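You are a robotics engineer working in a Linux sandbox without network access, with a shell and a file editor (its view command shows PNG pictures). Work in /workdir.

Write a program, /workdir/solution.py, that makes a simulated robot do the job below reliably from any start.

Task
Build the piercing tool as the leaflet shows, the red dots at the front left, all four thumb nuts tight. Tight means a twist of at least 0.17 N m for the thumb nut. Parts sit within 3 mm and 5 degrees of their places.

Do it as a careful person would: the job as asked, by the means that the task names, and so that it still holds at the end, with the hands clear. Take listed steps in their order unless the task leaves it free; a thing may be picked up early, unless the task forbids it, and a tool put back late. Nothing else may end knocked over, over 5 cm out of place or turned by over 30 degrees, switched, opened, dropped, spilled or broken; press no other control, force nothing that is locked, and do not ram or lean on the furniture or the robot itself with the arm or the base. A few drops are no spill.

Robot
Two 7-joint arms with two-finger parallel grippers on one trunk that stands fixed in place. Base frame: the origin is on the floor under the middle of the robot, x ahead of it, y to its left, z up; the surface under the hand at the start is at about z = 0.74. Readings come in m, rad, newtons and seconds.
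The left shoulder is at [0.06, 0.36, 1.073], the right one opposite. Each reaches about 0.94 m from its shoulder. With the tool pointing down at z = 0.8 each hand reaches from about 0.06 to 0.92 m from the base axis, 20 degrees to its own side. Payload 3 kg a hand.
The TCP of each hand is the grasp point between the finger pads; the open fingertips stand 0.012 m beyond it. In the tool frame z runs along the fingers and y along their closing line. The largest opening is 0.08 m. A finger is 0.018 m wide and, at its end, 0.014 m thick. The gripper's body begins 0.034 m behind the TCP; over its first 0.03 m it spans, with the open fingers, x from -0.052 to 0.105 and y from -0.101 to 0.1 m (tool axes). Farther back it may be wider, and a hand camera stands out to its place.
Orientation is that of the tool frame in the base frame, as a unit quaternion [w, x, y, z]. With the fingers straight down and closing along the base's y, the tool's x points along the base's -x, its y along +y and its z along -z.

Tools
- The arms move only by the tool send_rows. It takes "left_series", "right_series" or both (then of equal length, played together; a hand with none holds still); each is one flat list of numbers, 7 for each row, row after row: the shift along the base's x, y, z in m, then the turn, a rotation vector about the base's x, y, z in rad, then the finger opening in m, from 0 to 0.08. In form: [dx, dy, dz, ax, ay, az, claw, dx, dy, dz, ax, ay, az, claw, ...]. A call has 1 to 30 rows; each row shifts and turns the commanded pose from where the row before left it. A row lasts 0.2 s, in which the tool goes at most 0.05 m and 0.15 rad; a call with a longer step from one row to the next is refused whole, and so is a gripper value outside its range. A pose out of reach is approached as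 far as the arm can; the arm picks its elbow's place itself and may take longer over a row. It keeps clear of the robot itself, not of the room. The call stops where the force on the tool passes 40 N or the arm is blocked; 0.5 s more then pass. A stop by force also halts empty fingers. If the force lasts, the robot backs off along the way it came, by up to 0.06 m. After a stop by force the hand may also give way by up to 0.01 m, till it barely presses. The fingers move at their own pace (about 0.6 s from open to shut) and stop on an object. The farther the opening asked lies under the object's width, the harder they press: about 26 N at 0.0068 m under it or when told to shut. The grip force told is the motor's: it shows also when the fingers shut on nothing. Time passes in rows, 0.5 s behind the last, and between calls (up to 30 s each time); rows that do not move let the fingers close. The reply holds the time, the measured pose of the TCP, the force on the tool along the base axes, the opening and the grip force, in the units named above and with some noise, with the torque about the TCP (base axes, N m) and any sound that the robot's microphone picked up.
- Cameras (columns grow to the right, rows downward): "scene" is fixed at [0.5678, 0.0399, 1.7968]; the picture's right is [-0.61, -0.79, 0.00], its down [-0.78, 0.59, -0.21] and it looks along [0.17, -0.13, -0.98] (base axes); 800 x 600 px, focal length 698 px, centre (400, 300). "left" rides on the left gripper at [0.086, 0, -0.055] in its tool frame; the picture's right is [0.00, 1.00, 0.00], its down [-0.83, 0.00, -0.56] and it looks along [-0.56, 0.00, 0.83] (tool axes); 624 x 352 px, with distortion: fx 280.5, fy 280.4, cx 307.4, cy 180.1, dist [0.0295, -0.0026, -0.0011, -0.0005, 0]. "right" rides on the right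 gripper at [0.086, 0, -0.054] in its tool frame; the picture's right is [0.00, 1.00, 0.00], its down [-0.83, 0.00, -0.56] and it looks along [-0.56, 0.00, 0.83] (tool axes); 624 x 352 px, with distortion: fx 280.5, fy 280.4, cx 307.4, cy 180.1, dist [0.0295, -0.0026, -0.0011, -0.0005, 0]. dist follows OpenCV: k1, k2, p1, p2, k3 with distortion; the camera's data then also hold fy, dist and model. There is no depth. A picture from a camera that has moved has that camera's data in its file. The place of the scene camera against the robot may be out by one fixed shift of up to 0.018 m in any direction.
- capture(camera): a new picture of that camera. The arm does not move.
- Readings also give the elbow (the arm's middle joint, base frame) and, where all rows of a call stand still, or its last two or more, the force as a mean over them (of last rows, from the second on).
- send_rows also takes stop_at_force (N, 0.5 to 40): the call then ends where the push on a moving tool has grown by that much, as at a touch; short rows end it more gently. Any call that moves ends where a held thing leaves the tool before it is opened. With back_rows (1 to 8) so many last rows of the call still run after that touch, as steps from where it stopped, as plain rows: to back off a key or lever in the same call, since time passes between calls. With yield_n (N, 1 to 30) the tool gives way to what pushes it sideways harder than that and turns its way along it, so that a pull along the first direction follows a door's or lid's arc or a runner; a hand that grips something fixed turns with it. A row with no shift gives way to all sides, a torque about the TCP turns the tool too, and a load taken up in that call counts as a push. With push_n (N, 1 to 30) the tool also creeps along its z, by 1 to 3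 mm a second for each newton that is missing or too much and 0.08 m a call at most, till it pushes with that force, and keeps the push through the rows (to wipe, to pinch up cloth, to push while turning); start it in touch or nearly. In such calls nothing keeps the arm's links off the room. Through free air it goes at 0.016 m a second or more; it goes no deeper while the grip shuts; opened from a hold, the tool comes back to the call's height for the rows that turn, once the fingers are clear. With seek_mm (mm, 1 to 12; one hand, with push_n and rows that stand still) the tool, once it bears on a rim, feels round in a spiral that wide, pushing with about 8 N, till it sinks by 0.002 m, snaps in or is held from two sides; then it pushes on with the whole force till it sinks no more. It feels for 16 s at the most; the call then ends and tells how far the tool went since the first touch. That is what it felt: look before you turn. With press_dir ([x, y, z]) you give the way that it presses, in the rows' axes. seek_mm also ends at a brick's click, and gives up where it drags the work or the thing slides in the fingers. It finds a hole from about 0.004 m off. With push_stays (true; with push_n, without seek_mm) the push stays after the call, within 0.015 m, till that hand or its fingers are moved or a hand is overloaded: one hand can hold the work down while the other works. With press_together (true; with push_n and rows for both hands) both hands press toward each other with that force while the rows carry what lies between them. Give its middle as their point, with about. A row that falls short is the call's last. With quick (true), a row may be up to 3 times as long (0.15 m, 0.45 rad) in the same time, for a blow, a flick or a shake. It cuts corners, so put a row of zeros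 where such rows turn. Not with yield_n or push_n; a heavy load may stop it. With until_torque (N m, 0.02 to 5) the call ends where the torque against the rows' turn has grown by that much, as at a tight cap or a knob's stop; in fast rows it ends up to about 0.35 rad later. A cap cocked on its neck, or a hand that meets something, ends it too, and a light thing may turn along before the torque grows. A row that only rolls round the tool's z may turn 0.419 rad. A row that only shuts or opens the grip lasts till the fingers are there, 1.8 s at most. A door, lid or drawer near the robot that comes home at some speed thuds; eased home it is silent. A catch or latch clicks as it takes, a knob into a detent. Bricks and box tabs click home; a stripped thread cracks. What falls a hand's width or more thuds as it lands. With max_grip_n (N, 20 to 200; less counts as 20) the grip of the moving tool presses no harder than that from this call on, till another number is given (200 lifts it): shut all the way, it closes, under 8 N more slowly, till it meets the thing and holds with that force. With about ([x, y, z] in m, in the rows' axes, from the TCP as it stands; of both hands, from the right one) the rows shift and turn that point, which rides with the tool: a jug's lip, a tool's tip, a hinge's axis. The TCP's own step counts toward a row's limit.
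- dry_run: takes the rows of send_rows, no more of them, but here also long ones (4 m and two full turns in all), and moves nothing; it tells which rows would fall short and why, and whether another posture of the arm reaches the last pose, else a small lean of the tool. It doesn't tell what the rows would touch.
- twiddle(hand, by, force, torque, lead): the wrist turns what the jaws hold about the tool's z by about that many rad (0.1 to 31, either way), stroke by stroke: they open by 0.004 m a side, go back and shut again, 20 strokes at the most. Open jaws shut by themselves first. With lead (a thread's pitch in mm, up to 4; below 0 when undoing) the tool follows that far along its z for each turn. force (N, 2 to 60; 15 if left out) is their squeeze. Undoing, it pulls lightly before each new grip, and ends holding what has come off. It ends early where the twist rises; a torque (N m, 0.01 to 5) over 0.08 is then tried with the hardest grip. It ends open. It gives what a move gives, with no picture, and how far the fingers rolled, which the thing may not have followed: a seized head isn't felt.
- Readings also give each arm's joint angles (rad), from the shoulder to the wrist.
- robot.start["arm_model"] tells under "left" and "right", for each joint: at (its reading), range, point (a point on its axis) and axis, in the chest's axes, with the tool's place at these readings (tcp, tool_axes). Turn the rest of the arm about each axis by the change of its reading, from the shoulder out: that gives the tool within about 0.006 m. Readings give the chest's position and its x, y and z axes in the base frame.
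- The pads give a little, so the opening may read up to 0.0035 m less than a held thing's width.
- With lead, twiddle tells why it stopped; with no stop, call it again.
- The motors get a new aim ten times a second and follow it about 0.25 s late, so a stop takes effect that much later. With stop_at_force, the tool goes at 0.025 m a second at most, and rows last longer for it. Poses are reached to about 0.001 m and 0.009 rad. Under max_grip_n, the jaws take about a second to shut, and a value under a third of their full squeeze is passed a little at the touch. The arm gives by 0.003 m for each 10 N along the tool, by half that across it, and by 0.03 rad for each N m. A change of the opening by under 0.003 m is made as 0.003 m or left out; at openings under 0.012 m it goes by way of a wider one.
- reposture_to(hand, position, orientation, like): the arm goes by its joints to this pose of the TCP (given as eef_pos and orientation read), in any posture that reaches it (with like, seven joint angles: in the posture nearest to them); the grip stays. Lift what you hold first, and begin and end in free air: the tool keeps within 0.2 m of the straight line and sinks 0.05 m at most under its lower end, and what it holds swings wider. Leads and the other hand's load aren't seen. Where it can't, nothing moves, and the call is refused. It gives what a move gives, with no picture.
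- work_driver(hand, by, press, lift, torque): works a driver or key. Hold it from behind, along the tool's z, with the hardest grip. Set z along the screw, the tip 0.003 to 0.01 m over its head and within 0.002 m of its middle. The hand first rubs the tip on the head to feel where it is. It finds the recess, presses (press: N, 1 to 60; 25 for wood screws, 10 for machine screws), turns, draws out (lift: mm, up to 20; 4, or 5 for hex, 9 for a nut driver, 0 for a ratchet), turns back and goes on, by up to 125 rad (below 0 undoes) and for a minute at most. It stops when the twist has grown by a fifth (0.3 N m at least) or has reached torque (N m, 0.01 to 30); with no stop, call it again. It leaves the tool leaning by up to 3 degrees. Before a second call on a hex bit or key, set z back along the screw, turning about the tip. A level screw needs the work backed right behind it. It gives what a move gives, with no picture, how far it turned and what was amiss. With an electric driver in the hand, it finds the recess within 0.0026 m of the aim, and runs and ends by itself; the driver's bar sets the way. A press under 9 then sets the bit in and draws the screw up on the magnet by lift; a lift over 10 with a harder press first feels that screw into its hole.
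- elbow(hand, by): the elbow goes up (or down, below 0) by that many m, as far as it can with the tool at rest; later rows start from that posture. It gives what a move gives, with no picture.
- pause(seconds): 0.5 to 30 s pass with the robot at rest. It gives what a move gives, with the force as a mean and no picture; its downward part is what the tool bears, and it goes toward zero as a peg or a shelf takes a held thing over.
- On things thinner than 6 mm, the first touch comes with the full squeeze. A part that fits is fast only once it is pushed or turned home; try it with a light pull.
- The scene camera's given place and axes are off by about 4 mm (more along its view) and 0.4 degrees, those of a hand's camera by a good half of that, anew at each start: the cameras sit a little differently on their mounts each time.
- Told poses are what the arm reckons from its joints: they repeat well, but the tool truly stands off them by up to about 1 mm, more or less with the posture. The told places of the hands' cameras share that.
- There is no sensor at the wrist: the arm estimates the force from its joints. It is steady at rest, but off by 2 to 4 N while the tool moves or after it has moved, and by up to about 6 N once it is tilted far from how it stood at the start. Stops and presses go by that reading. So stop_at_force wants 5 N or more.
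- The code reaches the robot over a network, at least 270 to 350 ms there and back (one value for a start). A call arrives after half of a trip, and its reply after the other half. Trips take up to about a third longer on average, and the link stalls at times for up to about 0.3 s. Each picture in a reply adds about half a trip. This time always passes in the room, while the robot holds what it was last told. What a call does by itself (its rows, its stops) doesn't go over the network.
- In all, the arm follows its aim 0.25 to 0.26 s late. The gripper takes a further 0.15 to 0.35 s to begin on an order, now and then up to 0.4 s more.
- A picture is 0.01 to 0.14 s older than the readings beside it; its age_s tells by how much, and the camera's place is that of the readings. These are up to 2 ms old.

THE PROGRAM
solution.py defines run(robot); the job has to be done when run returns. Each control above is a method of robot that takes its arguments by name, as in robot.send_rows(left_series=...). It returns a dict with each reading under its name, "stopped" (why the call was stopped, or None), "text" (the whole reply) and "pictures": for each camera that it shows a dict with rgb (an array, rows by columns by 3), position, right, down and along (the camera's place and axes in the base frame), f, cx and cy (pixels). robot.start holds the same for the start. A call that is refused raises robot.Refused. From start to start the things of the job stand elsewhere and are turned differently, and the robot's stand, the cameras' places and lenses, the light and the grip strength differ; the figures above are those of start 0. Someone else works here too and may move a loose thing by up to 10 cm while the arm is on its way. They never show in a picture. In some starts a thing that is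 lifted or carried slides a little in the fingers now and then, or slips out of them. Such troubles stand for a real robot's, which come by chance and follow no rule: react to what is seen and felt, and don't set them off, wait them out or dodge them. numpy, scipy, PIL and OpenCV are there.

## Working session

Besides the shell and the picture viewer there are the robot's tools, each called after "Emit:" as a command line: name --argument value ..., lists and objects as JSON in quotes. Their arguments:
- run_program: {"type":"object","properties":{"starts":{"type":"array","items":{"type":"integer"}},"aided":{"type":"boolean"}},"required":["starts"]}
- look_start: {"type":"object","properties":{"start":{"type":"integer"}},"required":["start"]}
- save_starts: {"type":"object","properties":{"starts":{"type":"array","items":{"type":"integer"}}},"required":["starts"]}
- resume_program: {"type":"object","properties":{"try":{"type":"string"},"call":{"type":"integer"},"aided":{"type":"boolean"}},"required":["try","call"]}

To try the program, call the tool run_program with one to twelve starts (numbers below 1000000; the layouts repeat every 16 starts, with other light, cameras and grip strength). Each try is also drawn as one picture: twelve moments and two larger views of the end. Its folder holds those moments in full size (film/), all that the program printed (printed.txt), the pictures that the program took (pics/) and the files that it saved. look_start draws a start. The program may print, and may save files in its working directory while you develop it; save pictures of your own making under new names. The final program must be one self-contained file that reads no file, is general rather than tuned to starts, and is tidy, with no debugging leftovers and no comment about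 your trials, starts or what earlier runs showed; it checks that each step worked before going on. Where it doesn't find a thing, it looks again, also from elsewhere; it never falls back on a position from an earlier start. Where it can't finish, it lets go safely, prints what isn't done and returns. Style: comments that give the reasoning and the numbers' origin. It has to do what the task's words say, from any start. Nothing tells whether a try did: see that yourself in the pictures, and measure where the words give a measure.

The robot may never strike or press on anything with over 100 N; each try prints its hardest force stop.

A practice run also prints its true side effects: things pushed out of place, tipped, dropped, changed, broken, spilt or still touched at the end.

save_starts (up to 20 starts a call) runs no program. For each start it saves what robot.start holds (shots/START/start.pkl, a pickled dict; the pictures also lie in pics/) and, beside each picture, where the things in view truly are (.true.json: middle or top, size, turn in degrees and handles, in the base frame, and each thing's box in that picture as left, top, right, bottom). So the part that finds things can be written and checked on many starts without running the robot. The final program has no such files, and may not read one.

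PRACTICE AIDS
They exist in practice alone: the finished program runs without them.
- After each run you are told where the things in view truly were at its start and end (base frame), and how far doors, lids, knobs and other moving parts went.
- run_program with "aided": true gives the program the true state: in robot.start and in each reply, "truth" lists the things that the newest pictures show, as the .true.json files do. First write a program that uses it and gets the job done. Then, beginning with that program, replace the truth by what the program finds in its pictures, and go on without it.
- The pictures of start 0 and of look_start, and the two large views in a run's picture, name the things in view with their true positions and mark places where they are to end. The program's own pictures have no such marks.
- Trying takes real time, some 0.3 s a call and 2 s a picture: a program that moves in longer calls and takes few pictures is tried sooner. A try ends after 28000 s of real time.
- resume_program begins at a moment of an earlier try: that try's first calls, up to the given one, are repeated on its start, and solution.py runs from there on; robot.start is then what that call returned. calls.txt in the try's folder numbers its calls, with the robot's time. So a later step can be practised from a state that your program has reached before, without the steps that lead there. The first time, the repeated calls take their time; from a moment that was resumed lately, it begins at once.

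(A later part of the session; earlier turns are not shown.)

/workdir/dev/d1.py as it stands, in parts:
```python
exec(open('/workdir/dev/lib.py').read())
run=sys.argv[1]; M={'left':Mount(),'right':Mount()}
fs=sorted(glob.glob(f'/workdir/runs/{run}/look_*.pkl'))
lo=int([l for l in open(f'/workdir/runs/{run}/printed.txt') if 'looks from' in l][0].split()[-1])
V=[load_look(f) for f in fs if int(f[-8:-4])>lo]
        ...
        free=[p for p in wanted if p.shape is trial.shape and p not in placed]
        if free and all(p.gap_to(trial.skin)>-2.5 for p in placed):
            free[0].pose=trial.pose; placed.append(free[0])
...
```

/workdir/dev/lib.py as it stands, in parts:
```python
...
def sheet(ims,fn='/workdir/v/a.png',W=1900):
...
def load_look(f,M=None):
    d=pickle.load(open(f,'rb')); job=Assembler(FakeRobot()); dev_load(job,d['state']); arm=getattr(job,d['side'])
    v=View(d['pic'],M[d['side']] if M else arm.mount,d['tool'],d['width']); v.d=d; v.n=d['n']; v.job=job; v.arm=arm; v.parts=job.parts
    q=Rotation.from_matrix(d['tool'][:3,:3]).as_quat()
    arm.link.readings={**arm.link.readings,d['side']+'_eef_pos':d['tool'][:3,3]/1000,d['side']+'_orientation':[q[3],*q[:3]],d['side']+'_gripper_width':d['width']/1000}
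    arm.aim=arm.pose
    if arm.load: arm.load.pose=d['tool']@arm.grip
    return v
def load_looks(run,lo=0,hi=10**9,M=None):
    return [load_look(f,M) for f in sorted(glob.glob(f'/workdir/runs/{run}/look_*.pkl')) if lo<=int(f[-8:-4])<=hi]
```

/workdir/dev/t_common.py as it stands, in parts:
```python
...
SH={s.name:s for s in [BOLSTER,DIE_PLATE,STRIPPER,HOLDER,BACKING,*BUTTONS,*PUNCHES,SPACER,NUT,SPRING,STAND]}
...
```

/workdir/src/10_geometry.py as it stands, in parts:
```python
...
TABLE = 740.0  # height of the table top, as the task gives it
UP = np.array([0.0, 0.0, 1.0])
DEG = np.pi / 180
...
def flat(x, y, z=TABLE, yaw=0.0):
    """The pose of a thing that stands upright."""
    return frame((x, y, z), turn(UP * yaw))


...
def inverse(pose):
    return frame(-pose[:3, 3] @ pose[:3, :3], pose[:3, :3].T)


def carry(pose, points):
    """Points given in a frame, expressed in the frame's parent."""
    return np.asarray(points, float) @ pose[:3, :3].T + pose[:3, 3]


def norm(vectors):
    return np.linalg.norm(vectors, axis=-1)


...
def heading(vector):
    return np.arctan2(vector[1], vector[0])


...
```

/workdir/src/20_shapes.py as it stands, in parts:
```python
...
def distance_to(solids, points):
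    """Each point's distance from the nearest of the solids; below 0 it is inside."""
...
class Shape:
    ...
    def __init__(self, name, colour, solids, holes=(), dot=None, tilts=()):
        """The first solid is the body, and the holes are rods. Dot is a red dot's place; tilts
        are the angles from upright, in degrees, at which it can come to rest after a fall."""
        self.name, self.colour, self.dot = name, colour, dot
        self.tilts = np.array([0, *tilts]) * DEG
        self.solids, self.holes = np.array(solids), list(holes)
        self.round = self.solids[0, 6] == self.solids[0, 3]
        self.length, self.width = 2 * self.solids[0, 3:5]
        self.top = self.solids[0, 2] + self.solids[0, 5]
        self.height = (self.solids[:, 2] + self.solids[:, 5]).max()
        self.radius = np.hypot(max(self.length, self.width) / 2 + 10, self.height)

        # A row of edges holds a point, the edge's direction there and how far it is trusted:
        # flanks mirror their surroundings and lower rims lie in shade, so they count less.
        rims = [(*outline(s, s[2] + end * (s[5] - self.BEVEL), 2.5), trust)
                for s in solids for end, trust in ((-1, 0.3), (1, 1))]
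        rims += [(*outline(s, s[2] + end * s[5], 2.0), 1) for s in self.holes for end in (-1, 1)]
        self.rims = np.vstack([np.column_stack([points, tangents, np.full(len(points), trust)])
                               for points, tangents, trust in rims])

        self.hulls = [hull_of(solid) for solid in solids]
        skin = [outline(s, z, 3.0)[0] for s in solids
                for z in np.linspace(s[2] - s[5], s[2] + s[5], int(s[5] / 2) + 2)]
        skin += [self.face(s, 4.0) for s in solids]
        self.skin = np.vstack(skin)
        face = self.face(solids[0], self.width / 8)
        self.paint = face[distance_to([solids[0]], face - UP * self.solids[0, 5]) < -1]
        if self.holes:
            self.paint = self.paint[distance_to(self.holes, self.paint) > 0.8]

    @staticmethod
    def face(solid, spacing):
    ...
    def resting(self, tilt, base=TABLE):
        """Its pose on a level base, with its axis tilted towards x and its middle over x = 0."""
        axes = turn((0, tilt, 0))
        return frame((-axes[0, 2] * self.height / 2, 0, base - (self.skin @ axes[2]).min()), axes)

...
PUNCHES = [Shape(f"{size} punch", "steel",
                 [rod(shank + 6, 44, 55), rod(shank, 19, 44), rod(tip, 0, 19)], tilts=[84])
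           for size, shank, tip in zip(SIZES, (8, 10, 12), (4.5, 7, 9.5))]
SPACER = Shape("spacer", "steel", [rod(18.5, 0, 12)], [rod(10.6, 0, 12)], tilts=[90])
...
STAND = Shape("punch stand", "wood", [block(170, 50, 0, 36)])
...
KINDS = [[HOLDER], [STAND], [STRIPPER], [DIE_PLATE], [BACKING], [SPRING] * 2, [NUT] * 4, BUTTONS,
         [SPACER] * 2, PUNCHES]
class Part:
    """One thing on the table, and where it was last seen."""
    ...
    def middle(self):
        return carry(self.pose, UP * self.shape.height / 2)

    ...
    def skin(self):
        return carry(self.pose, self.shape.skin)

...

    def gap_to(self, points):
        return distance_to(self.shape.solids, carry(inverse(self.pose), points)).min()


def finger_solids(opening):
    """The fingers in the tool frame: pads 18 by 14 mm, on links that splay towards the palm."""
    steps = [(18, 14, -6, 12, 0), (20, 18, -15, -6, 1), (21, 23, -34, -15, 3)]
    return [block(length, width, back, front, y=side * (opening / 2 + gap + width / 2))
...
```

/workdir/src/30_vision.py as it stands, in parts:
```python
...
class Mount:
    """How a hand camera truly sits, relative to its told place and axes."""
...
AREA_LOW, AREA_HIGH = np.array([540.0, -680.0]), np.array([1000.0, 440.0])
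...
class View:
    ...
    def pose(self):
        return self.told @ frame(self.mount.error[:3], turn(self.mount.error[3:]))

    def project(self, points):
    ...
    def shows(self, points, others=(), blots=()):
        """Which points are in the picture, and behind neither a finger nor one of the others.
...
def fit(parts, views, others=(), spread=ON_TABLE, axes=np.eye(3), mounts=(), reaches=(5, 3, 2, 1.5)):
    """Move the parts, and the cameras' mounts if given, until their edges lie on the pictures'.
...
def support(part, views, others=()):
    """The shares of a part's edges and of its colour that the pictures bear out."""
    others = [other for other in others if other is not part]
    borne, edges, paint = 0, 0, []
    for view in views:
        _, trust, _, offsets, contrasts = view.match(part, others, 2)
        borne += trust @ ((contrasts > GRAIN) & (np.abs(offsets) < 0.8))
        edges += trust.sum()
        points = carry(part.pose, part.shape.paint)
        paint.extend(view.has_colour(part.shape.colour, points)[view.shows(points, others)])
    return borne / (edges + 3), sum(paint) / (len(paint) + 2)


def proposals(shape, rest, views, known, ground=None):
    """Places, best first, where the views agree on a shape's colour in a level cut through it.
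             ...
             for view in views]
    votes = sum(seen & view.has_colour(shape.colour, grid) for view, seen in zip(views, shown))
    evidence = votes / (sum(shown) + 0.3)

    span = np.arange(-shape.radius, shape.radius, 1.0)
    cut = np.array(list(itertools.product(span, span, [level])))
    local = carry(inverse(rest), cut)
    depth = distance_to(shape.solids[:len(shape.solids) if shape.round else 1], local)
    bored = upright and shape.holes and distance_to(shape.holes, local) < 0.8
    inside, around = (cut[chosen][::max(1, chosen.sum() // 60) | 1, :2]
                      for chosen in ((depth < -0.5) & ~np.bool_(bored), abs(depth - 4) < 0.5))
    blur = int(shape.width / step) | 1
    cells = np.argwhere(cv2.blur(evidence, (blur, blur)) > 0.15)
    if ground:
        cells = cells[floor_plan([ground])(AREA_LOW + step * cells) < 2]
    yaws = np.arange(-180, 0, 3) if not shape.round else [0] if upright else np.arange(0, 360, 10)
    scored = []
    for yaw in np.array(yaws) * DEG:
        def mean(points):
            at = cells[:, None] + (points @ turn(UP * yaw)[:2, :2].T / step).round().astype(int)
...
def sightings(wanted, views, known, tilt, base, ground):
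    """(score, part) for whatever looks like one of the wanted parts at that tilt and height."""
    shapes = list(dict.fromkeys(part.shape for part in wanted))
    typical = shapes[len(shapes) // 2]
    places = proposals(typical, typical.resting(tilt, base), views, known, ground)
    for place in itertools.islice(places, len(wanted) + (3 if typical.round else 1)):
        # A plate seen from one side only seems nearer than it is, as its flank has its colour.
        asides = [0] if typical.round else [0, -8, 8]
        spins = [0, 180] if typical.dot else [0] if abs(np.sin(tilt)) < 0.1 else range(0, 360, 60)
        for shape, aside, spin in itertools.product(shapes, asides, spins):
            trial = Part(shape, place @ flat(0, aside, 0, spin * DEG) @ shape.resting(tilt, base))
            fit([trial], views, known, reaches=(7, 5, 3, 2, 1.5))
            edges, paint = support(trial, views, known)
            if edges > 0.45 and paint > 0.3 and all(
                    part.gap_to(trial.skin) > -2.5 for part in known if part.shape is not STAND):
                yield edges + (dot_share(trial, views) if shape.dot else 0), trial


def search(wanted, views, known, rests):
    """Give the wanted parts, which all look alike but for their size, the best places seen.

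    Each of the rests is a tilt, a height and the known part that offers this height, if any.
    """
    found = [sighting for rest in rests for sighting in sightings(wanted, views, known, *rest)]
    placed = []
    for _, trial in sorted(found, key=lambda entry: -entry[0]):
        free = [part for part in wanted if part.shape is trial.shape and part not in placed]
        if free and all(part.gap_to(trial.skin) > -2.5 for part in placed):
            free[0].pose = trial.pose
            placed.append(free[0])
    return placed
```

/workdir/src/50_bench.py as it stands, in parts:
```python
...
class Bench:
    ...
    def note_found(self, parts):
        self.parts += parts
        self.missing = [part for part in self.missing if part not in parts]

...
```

View /workdir/start0/pics/000_scene.png

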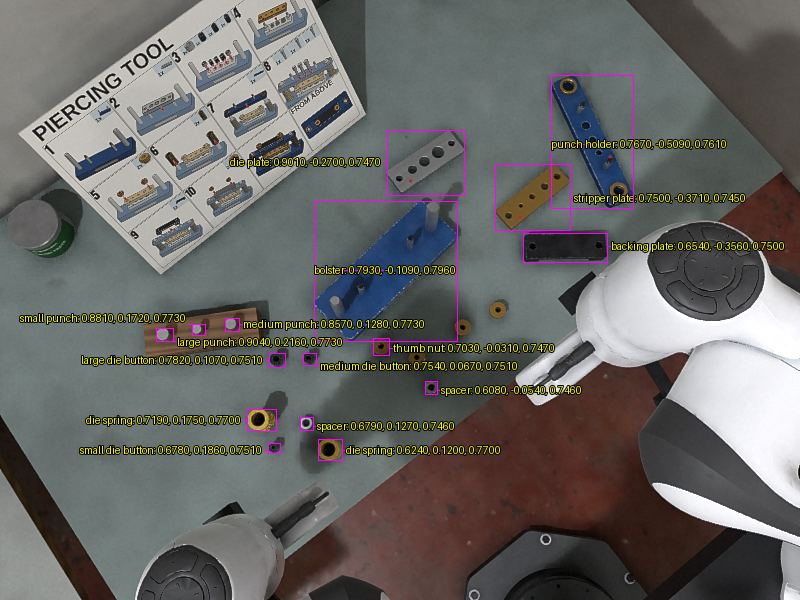

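```bash
cd /workdir && python3 - <<'E'
import re
def sub(fn,a,b):
    s=open(fn).read(); assert s.count(a)==1,(fn,a,s.count(a)); open(fn,'w').write(s.replace(a,b))
S='src/20_shapes.py'; V='src/30_vision.py'
sub(S,'''        if self.holes:
            self.paint = self.paint[distance_to(self.holes, self.paint) > 0.8]
''','''        if self.holes:
            self.paint = self.paint[distance_to(self.holes, self.paint) > 0.8]
        self.core = self.solids[0, :3] + 0.6 * (self.skin[:len(self.skin) // 2:3] - self.solids[0, :3])
''')
sub(S,'''    def gap_to(self, points):
        return distance_to(self.shape.solids, carry(inverse(self.pose), points)).min()
''','''    def gap_to(self, points):
        return distance_to(self.shape.solids, carry(inverse(self.pose), points)).min()

    def overlaps(self, other):
        """The stand never does, since the punches stand in it."""
        return self.shape is not STAND and self.gap_to([*other.skin, other.middle]) < -2.5
''')
s=open(S).read()
s=s.replace('''        self.core = self.solids[0, :3] + 0.6 * (self.skin[:len(self.skin) // 2:3] - self.solids[0, :3])
''','''        self.core = self.solids[0, :3] + 0.65 * (self.hulls[0] - self.solids[0, :3])
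''')
open(S,'w').write(s)
sub(V,'''        points = carry(part.pose, part.shape.paint)
''','''        points = carry(part.pose, part.shape.core if part.tumbled else part.shape.paint)
''')
sub(V,'''    bored = upright and shape.holes and distance_to(shape.holes, local) < 0.8
    inside, around = (cut[chosen][::max(1, chosen.sum() // 60) | 1, :2]
                      for chosen in ((depth < -0.5) & ~np.bool_(bored), abs(depth - 4) < 0.5))
''','''    solid = distance_to(shape.holes, local) > 0.8 if upright and shape.holes else True
    inside, around = (cut[chosen][::max(1, chosen.sum() // 60) | 1, :2]
                      for chosen in ((depth < -0.5) & solid, abs(depth - 4) < 0.5))
''')
sub(V,'''            if edges > 0.45 and paint > 0.3 and all(
                    part.gap_to(trial.skin) > -2.5 for part in known if part.shape is not STAND):
''','''            if (edges > 0.45 and paint > 0.3 and trial.middle[0] > AREA_LOW[0]
                    and not any(part.overlaps(trial) for part in known)):
''')
sub(V,'''if free and all(part.gap_to(trial.skin) > -2.5 for part in placed):''','''if free and not any(part.overlaps(trial) for part in placed):''')
s=open('dev/d1.py').read().replace("all(p.gap_to(trial.skin)>-2.5 for p in placed)","not any(p.overlaps(trial) for p in placed)")
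open('dev/d1.py','w').write(s)
E
nproc; for r in 48 50 55 61; do (python3 dev/d1.py 034_start$r > /tmp/d_$r.txt 2>&1 &) ; done; sleep 100; tail -n 30 /tmp/d_48.txt /tmp/d_50.txt /tmp/d_55.txt /tmp/d_61.txt
```

```text
2
==> /tmp/d_48.txt <==
lost thumb nut
  die spring         [742. 370. 755.] tilt 90 score 0.67 paint 0.92 truth [ 1.7 90. ] next []
die spring 1 of 1 11 s
  thumb nut          [ 621. -132.  747.] tilt 180 score 0.78 paint 0.91 truth [67.7  0. ] next [(np.float64(0.54), 'thu', 0)]
  thumb nut          [663. -79. 747.] tilt 0 score 0.78 paint 0.81 truth [0.8 0. ] next []
  thumb nut          [ 620. -215.  747.] tilt 180 score 0.73 paint 0.88 truth [142.3   0. ] next []
  thumb nut          [615. -42. 747.] tilt 180 score 0.68 paint 0.92 truth [60.5  0. ] next []
thumb nut 4 of 4 25 s
  medium die button  [638. 226. 748.] tilt 90 score 0.74 paint 0.77 truth [ 0.7 90. ] next [(np.float64(0.66), 'lar', 90)]
  large die button   [751. 114. 749.] tilt 90 score 0.64 paint 0.85 truth [ 0.9 90. ] next []
small die button 2 of 2 17 s
  spacer             [724. 113. 746.] tilt 0 score 0.83 paint 0.95 truth [0.3 0. ] next []
spacer 1 of 2 10 s
  small punch        [774. 218. 745.] tilt 84 score 0.45 paint 0.65 truth [217.5  84. ] next []
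small punch 1 of 3 28 s

==> /tmp/d_50.txt <==
lost thumb nut
  die spring         [647. 259. 755.] tilt 90 score 0.65 paint 0.99 truth [ 0.6 90. ] next []
die spring 1 of 1 10 s
  thumb nut          [ 742. -272.  748.] tilt 0 score 0.88 paint 0.92 truth [189.2   0. ] next []
  thumb nut          [713. -85. 747.] tilt 0 score 0.84 paint 0.81 truth [0.5 0. ] next []
  thumb nut          [ 658. -442.  748.] tilt 0 score 0.83 paint 0.97 truth [325.7   0. ] next []
  thumb nut          [ 584. -125.  748.] tilt 0 score 0.81 paint 0.64 truth [0.5 0. ] next [(np.float64(0.46), 'thu', 180)]
thumb nut 4 of 4 22 s
  medium die button  [681. 123. 748.] tilt 90 score 0.65 paint 0.77 truth [ 0.4 90. ] next [(np.float64(0.54), 'sma', 90)]
  small die button   [709. 187. 751.] tilt 0 score 0.65 paint 0.97 truth [0.1 0. ] next []
small die button 2 of 2 17 s
  spacer             [715.  34. 746.] tilt 0 score 0.72 paint 0.98 truth [0.3 0. ] next []
spacer 1 of 2 9 s
small punch 0 of 2 21 s

==> /tmp/d_55.txt <==
lost spacer
  die spring         [770. 346. 755.] tilt 90 score 0.74 paint 0.96 truth [ 1. 90.] next []
die spring 1 of 1 11 s
  thumb nut          [ 708. -198.  748.] tilt 0 score 0.83 paint 0.84 truth [214.   0.] next [(np.float64(0.45), 'thu', 180)]
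  thumb nut          [ 673. -519.  747.] tilt 0 score 0.8 paint 0.97 truth [529.9   0. ] next []
  thumb nut          [661.  11. 747.] tilt 0 score 0.75 paint 0.97 truth [0.6 0. ] next [(np.float64(0.47), 'thu', 180)]
  thumb nut          [ 690. -553.  747.] tilt 180 score 0.63 paint 0.89 truth [565.1   0. ] next []
thumb nut 4 of 4 25 s
  medium die button  [748. 138. 748.] tilt 90 score 0.77 paint 0.88 truth [ 0.7 90. ] next [(np.float64(0.5), 'lar', 90)]
  large die button   [652. 130. 749.] tilt 90 score 0.74 paint 0.79 truth [ 0.9 90. ] next [(np.float64(0.46), 'med', 90)]
small die button 2 of 2 15 s
  spacer             [581. 117. 746.] tilt 0 score 0.89 paint 0.97 truth [0.4 0. ] next []
  spacer             [719. 178. 746.] tilt 0 score 0.87 paint 0.97 truth [  0.7 180. ] next []
spacer 2 of 2 11 s
  small punch        [637. 207. 745.] tilt 84 score 0.55 paint 0.7 truth [ 1.1 84. ] next [(np.float64(0.45), 'med', 84)]
  large punch        [667. 319. 748.] tilt 84 score 0.51 paint 0.46 truth [ 0.7 85. ] next []
  medium punch       [600. 231. 746.] tilt 84 score 0.5 paint 0.71 truth [ 0.8 84. ] next []
small punch 3 of 3 27 s

==> /tmp/d_61.txt <==
  die spring         [694. 329. 755.] tilt 90 score 0.61 paint 0.9 truth [ 2.5 90. ] next []
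die spring 1 of 1 9 s
  thumb nut          [ 718. -203.  747.] tilt 0 score 0.86 paint 0.82 truth [176.4  51. ] next [(np.float64(0.45), 'thu', 180)]
  thumb nut          [755. -31. 751.] tilt 50 score 0.6 paint 0.93 truth [ 0.4 51. ] next []
  thumb nut          [634. -68. 752.] tilt 90 score 0.6 paint 0.87 truth [126.9  51. ] next []
thumb nut 3 of 3 17 s
  large die button   [759.   5. 749.] tilt 90 score 0.73 paint 0.82 truth [ 0.9 90. ] next []
  small die button   [713. 183. 751.] tilt 0 score 0.72 paint 0.97 truth [0.9 0. ] next []
small die button 2 of 2 16 s
  spacer             [634.  90. 746.] tilt 0 score 0.76 paint 0.98 truth [1. 0.] next []
  spacer             [766. 207. 749.] tilt 90 score 0.6 paint 0.67 truth [ 1.4 90. ] next []
spacer 2 of 2 9 s
  large punch        [649. 231. 768.] tilt 0 score 0.67 paint 0.97 truth [1.6 0. ] next []
small punch 1 of 3 30 s
```

```bash
cd /workdir && cat > dev/d2.py <<'E'
exec(open('/workdir/dev/lib.py').read())
ims=[]
for run in sys.argv[2:]:
    fs=sorted(glob.glob(f'/workdir/runs/{run}/look_*.pkl'))
    lo=int([l for l in open(f'/workdir/runs/{run}/printed.txt') if 'looks from' in l][0].split()[-1])
    V=[load_look(f) for f in fs if int(f[-8:-4])>lo][:12]
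    T={}
    for v in V:
        for t in v.d['truth']: T[(t['name'],tuple(t['centre']))]=t['tilt']
    for (n,c),t in T.items():
        if any(k in n for k in sys.argv[1].split(',')) and 'stand' not in n and 'holder' not in n and (t>10 or 'punch' in n):
            c=np.array(c)*1000; print(run,n,c,t); row=[]
            for v in sorted([v for v in V if v.shows(c[None])[0]],key=lambda v:norm(v.pose[:3,3]-c))[:4]:
                u=v.project(c[None])[0]
                p=cv2.getRectSubPix((v.image*255).astype(np.uint8)[...,::-1].copy(),(76,76),tuple(map(float,u)))
                row.append(cv2.resize(p,None,fx=3,fy=3,interpolation=cv2.INTER_CUBIC))
            if row:
                im=np.hstack(row); cv2.putText(im,run[-2:]+' '+n,(5,18),0,0.6,(0,255,255),1); ims.append(im)
sheet(ims)
E
python3 dev/d2.py punch,spacer 034_start48 034_start50 034_start61
```

```text
034_start48 small punch [660.  33. 745.] 84
034_start48 medium punch [775. 219. 746.] 84
034_start48 large punch [695. 277. 747.] 85
034_start48 spacer [630. 357. 750.] 90
034_start50 small punch [841. 180. 773.] 0
034_start50 medium punch [782. 364. 746.] 84
034_start50 large punch [644. 377. 747.] 85
034_start50 spacer [775.  64. 750.] 90
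034_start61 small punch [622. 349. 767.] 0
034_start61 medium punch [791. 320. 767.] 0
034_start61 large punch [650. 231. 767.] 0
034_start61 spacer [765. 206. 750.] 90
```

View /workdir/v/a.png

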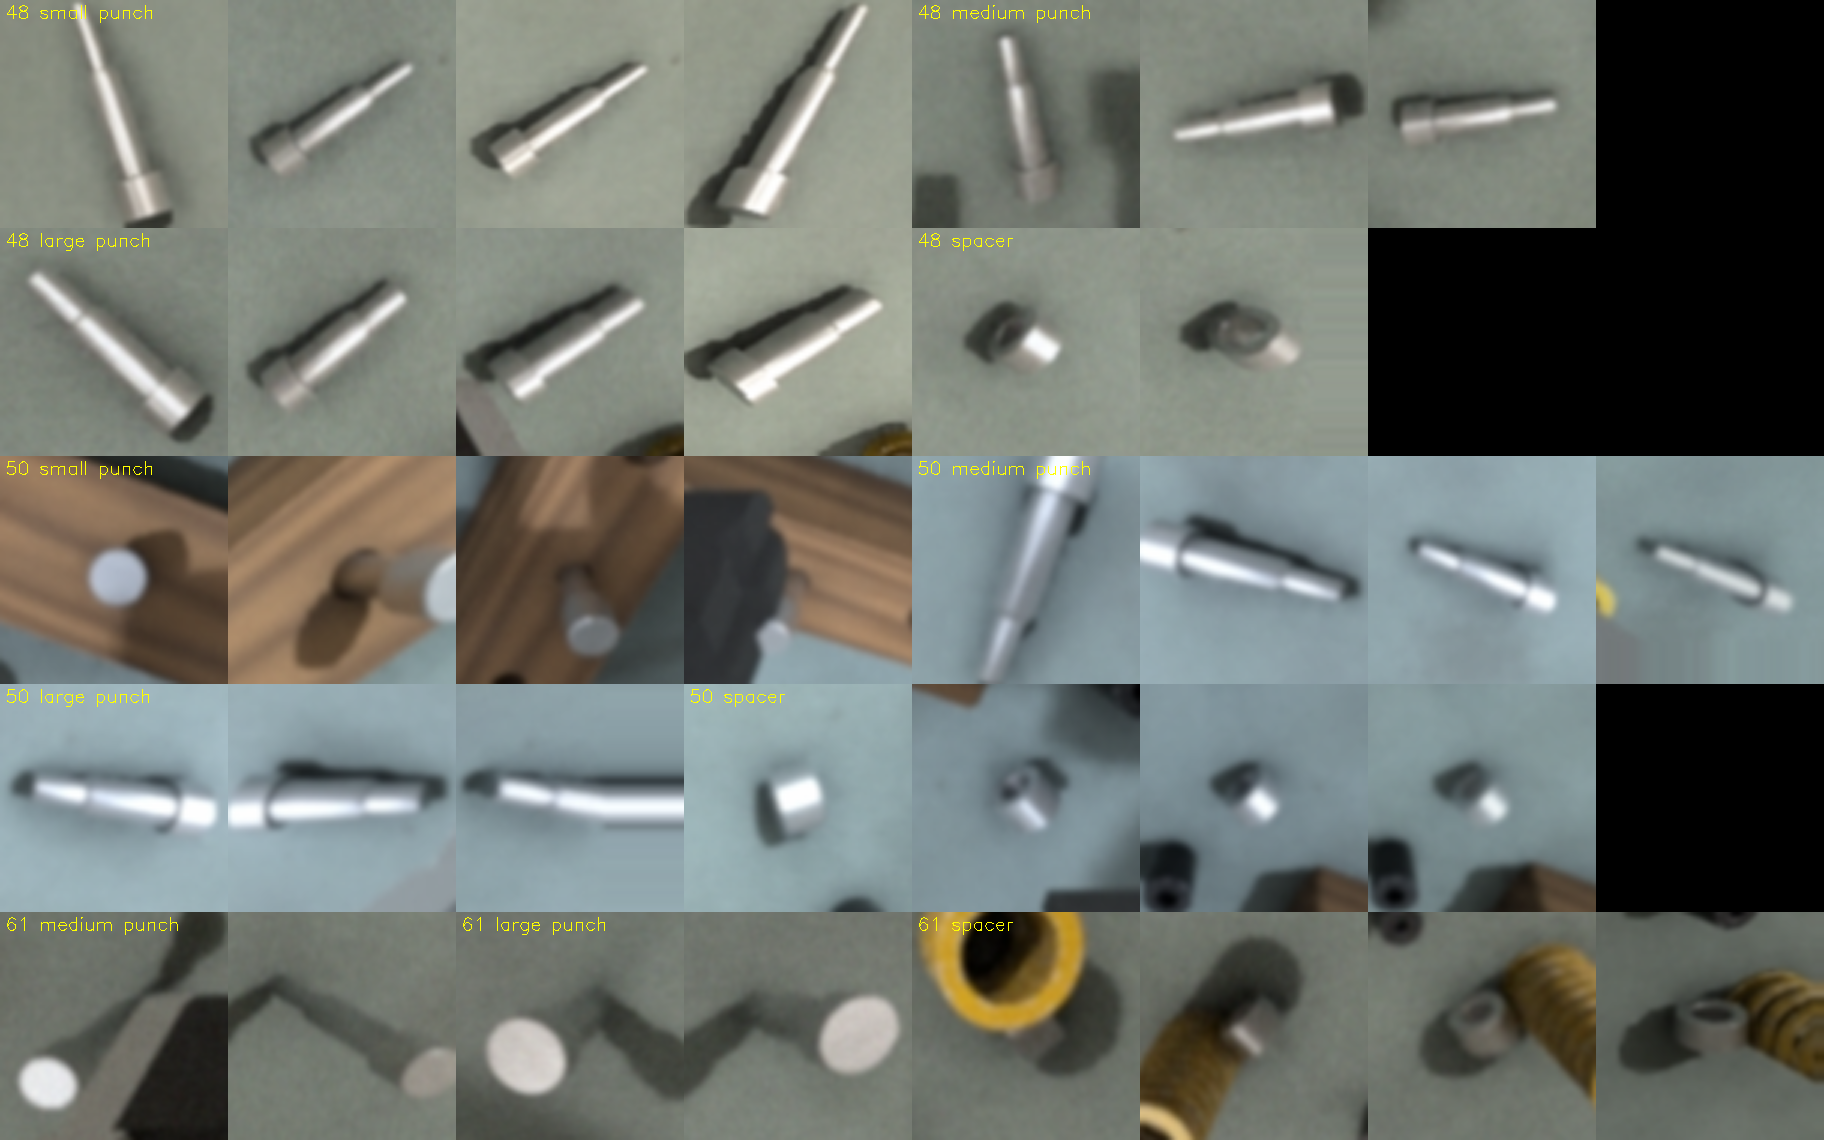

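```bash
cd /workdir && cat > dev/d3.py <<'E'
exec(open('/workdir/dev/lib.py').read())
for run in sys.argv[2:]:
    M={'left':Mount(),'right':Mount()}
    fs=sorted(glob.glob(f'/workdir/runs/{run}/look_*.pkl'))
    lo=int([l for l in open(f'/workdir/runs/{run}/printed.txt') if 'looks from' in l][0].split()[-1])
    V=[load_look(f) for f in fs if int(f[-8:-4])>lo][:12]
    job=V[0].job
    for v in V: v.mount=getattr(job,v.d['side']).mount
    T={}
    for v in V:
        for t in v.d['truth']: T[(t['name'],tuple(t['centre']))]=t['tilt']
    for kind in KINDS[5:]:
        wanted=[p for p in job.missing if p.shape in kind]
        if not wanted: continue
        if kind[0] is not (SPACER if sys.argv[1]=='s' else PUNCHES[0]):
            if kind[0] is not PUNCHES[0]: job.note_found(search(wanted,V,job.parts,[(t,TABLE,None) for t in kind[0].tilts]))
            continue
        typical=kind[1]; tilt=typical.tilts[1]
        for place in itertools.islice(proposals(typical,typical.resting(tilt),V,job.parts),7):
            c=place[:3,3]+UP*746
            d,n,t=min((norm(1000*np.array(k[1])-c),k[0],v) for k,v in T.items())
            shape=SH[n] if n in SH and SH[n] in kind and d<25 else typical
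            res=[]
            for spin in range(0,360,60):
                tr=Part(shape,place@flat(0,0,0,spin*DEG)@shape.resting(tilt)); fit([tr],V,job.parts,reaches=(7,5,3,2,1.5))
                e,p=support(tr,V,job.parts); res.append((round(e,2),round(p,2),spin,round(min(norm(1000*np.array(k[1])-tr.middle) for k in T),1)))
            print(run[-2:],c[:2].round(),round(heading(place[:3,0])/DEG),n,t,round(d),[tuple(map(float,r)) for r in sorted(res)[::-1][:2]])
E
(python3 dev/d3.py p 034_start48 034_start50 > /tmp/a.txt &) ; python3 dev/d3.py s 034_start48 034_start50 034_start61; sleep 5; cat /tmp/a.txt
```

```text
48 [783. 204.] -150 medium punch 84 17 [(0.4, 0.67, 120.0, 19.6), (0.34, 0.66, 180.0, 16.8)]
48 [676.  22.] -130 small punch 84 20 [(0.36, 0.54, 180.0, 20.8), (0.33, 0.5, 120.0, 20.9)]
48 [710. 268.] -120 large punch 85 17 [(0.44, 0.53, 120.0, 22.5), (0.42, 0.45, 300.0, 23.1)]
48 [696. 277.] -110 large punch 85 1 [(0.3, 0.54, 240.0, 4.4), (0.28, 0.56, 0.0, 3.7)]
48 [774. 218.] 30 medium punch 84 1 [(0.35, 0.53, 60.0, 4.3), (0.32, 0.57, 120.0, 3.9)]
48 [681. 283.] 70 large punch 85 15 [(0.36, 0.35, 120.0, 19.4), (0.35, 0.42, 180.0, 17.4)]
48 [726. 112.] -110 spacer 0 2 [(0.37, 0.63, 60.0, 4.1), (0.34, 0.61, 180.0, 3.6)]
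50 [784. 386.] -10 medium punch 84 23 [(0.32, 0.68, 180.0, 21.9), (0.3, 0.74, 60.0, 20.8)]
50 [644. 379.] 10 large punch 85 2 [(0.29, 0.66, 300.0, 4.3), (0.29, 0.5, 180.0, 8.5)]
50 [646. 361.] -170 large punch 85 16 [(0.36, 0.48, 0.0, 18.4), (0.32, 0.49, 180.0, 18.2)]
50 [783. 368.] 170 medium punch 84 5 [(0.31, 0.55, 0.0, 9.7), (0.29, 0.61, 300.0, 8.0)]
50 [639. 402.] 10 large punch 85 25 [(0.31, 0.77, 0.0, 22.5), (0.3, 0.73, 180.0, 23.6)]
50 [716.  32.] 170 spacer 0 2 [(0.33, 0.75, 180.0, 3.2), (0.31, 0.66, 240.0, 4.3)]
50 [782. 354.] 180 medium punch 84 11 [(0.31, 0.49, 0.0, 10.7), (0.29, 0.54, 300.0, 10.9)]
61 [766. 206.] 110 spacer 90 4 [(0.62, 0.67, 300.0, 1.4), (0.59, 0.68, 240.0, 1.4)]
61 [633.  91.] 30 spacer 0 3 [(0.35, 0.65, 240.0, 4.3), (0.33, 0.72, 180.0, 3.4)]
61 [ 984. -338.] 90 die plate 0 81 [(0.4, 0.94, 180.0, 89.8), (0.32, 0.94, 0.0, 89.1)]
61 [ 987. -250.] -10 die plate 0 132 [(0.31, 0.96, 120.0, 144.6), (0.31, 0.81, 180.0, 131.5)]
61 [ 992. -206.] -10 die plate 0 170 [(0.38, 0.95, 60.0, 180.7), (0.35, 0.94, 300.0, 183.6)]
61 [ 988. -227.] 0 die plate 0 151 [(0.37, 0.96, 300.0, 158.1), (0.31, 0.85, 240.0, 153.7)]
61 [ 986. -275.] 10 die plate 0 112 [(0.33, 0.96, 120.0, 130.4), (0.27, 0.62, 0.0, 111.9)]
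48 [776. 220.] -60 medium punch 84 1 [(0.43, 0.69, 0.0, 0.7), (0.33, 0.21, 180.0, 1.4)]
48 [662.  32.] -40 small punch 84 2 [(0.43, 0.64, 0.0, 0.4), (0.24, 0.18, 180.0, 2.9)]
48 [696. 277.] -30 large punch 85 1 [(0.52, 0.53, 0.0, 1.8), (0.25, 0.26, 180.0, 2.6)]
48 [780. 208.] 110 medium punch 84 12 [(0.32, 0.12, 180.0, 10.9), (0.27, 0.47, 0.0, 17.4)]
48 [684. 283.] -30 large punch 85 13 [(0.28, 0.58, 0.0, 10.7), (0.2, 0.0, 180.0, 10.7)]
48 [708. 272.] 160 large punch 85 14 [(0.26, 0.05, 180.0, 12.2), (0.23, 0.01, 300.0, 13.0)]
48 [674.  24.] 140 small punch 84 17 [(0.26, 0.43, 0.0, 19.0), (0.22, 0.02, 180.0, 16.7)]
50 [783. 367.] 80 medium punch 84 3 [(0.39, 0.8, 0.0, 0.8), (0.31, 0.43, 180.0, 3.5)]
50 [644. 379.] 100 large punch 85 2 [(0.39, 0.74, 0.0, 0.5), (0.27, 0.49, 180.0, 5.1)]
50 [784. 380.] -100 medium punch 84 17 [(0.25, 0.32, 180.0, 15.6), (0.23, 0.64, 0.0, 17.4)]
50 [646. 366.] 100 large punch 85 12 [(0.28, 0.67, 0.0, 10.6), (0.25, 0.07, 180.0, 13.2)]
50 [782. 354.] 80 medium punch 84 11 [(0.29, 0.07, 180.0, 11.5), (0.23, 0.57, 0.0, 10.5)]
50 [788. 394.] -100 medium punch 84 30 [(0.28, 0.08, 180.0, 27.1), (0.25, 0.54, 0.0, 32.9)]
50 [639. 394.] -70 large punch 85 18 [(0.28, 0.55, 0.0, 21.1), (0.21, 0.0, 60.0, 14.0)]
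```

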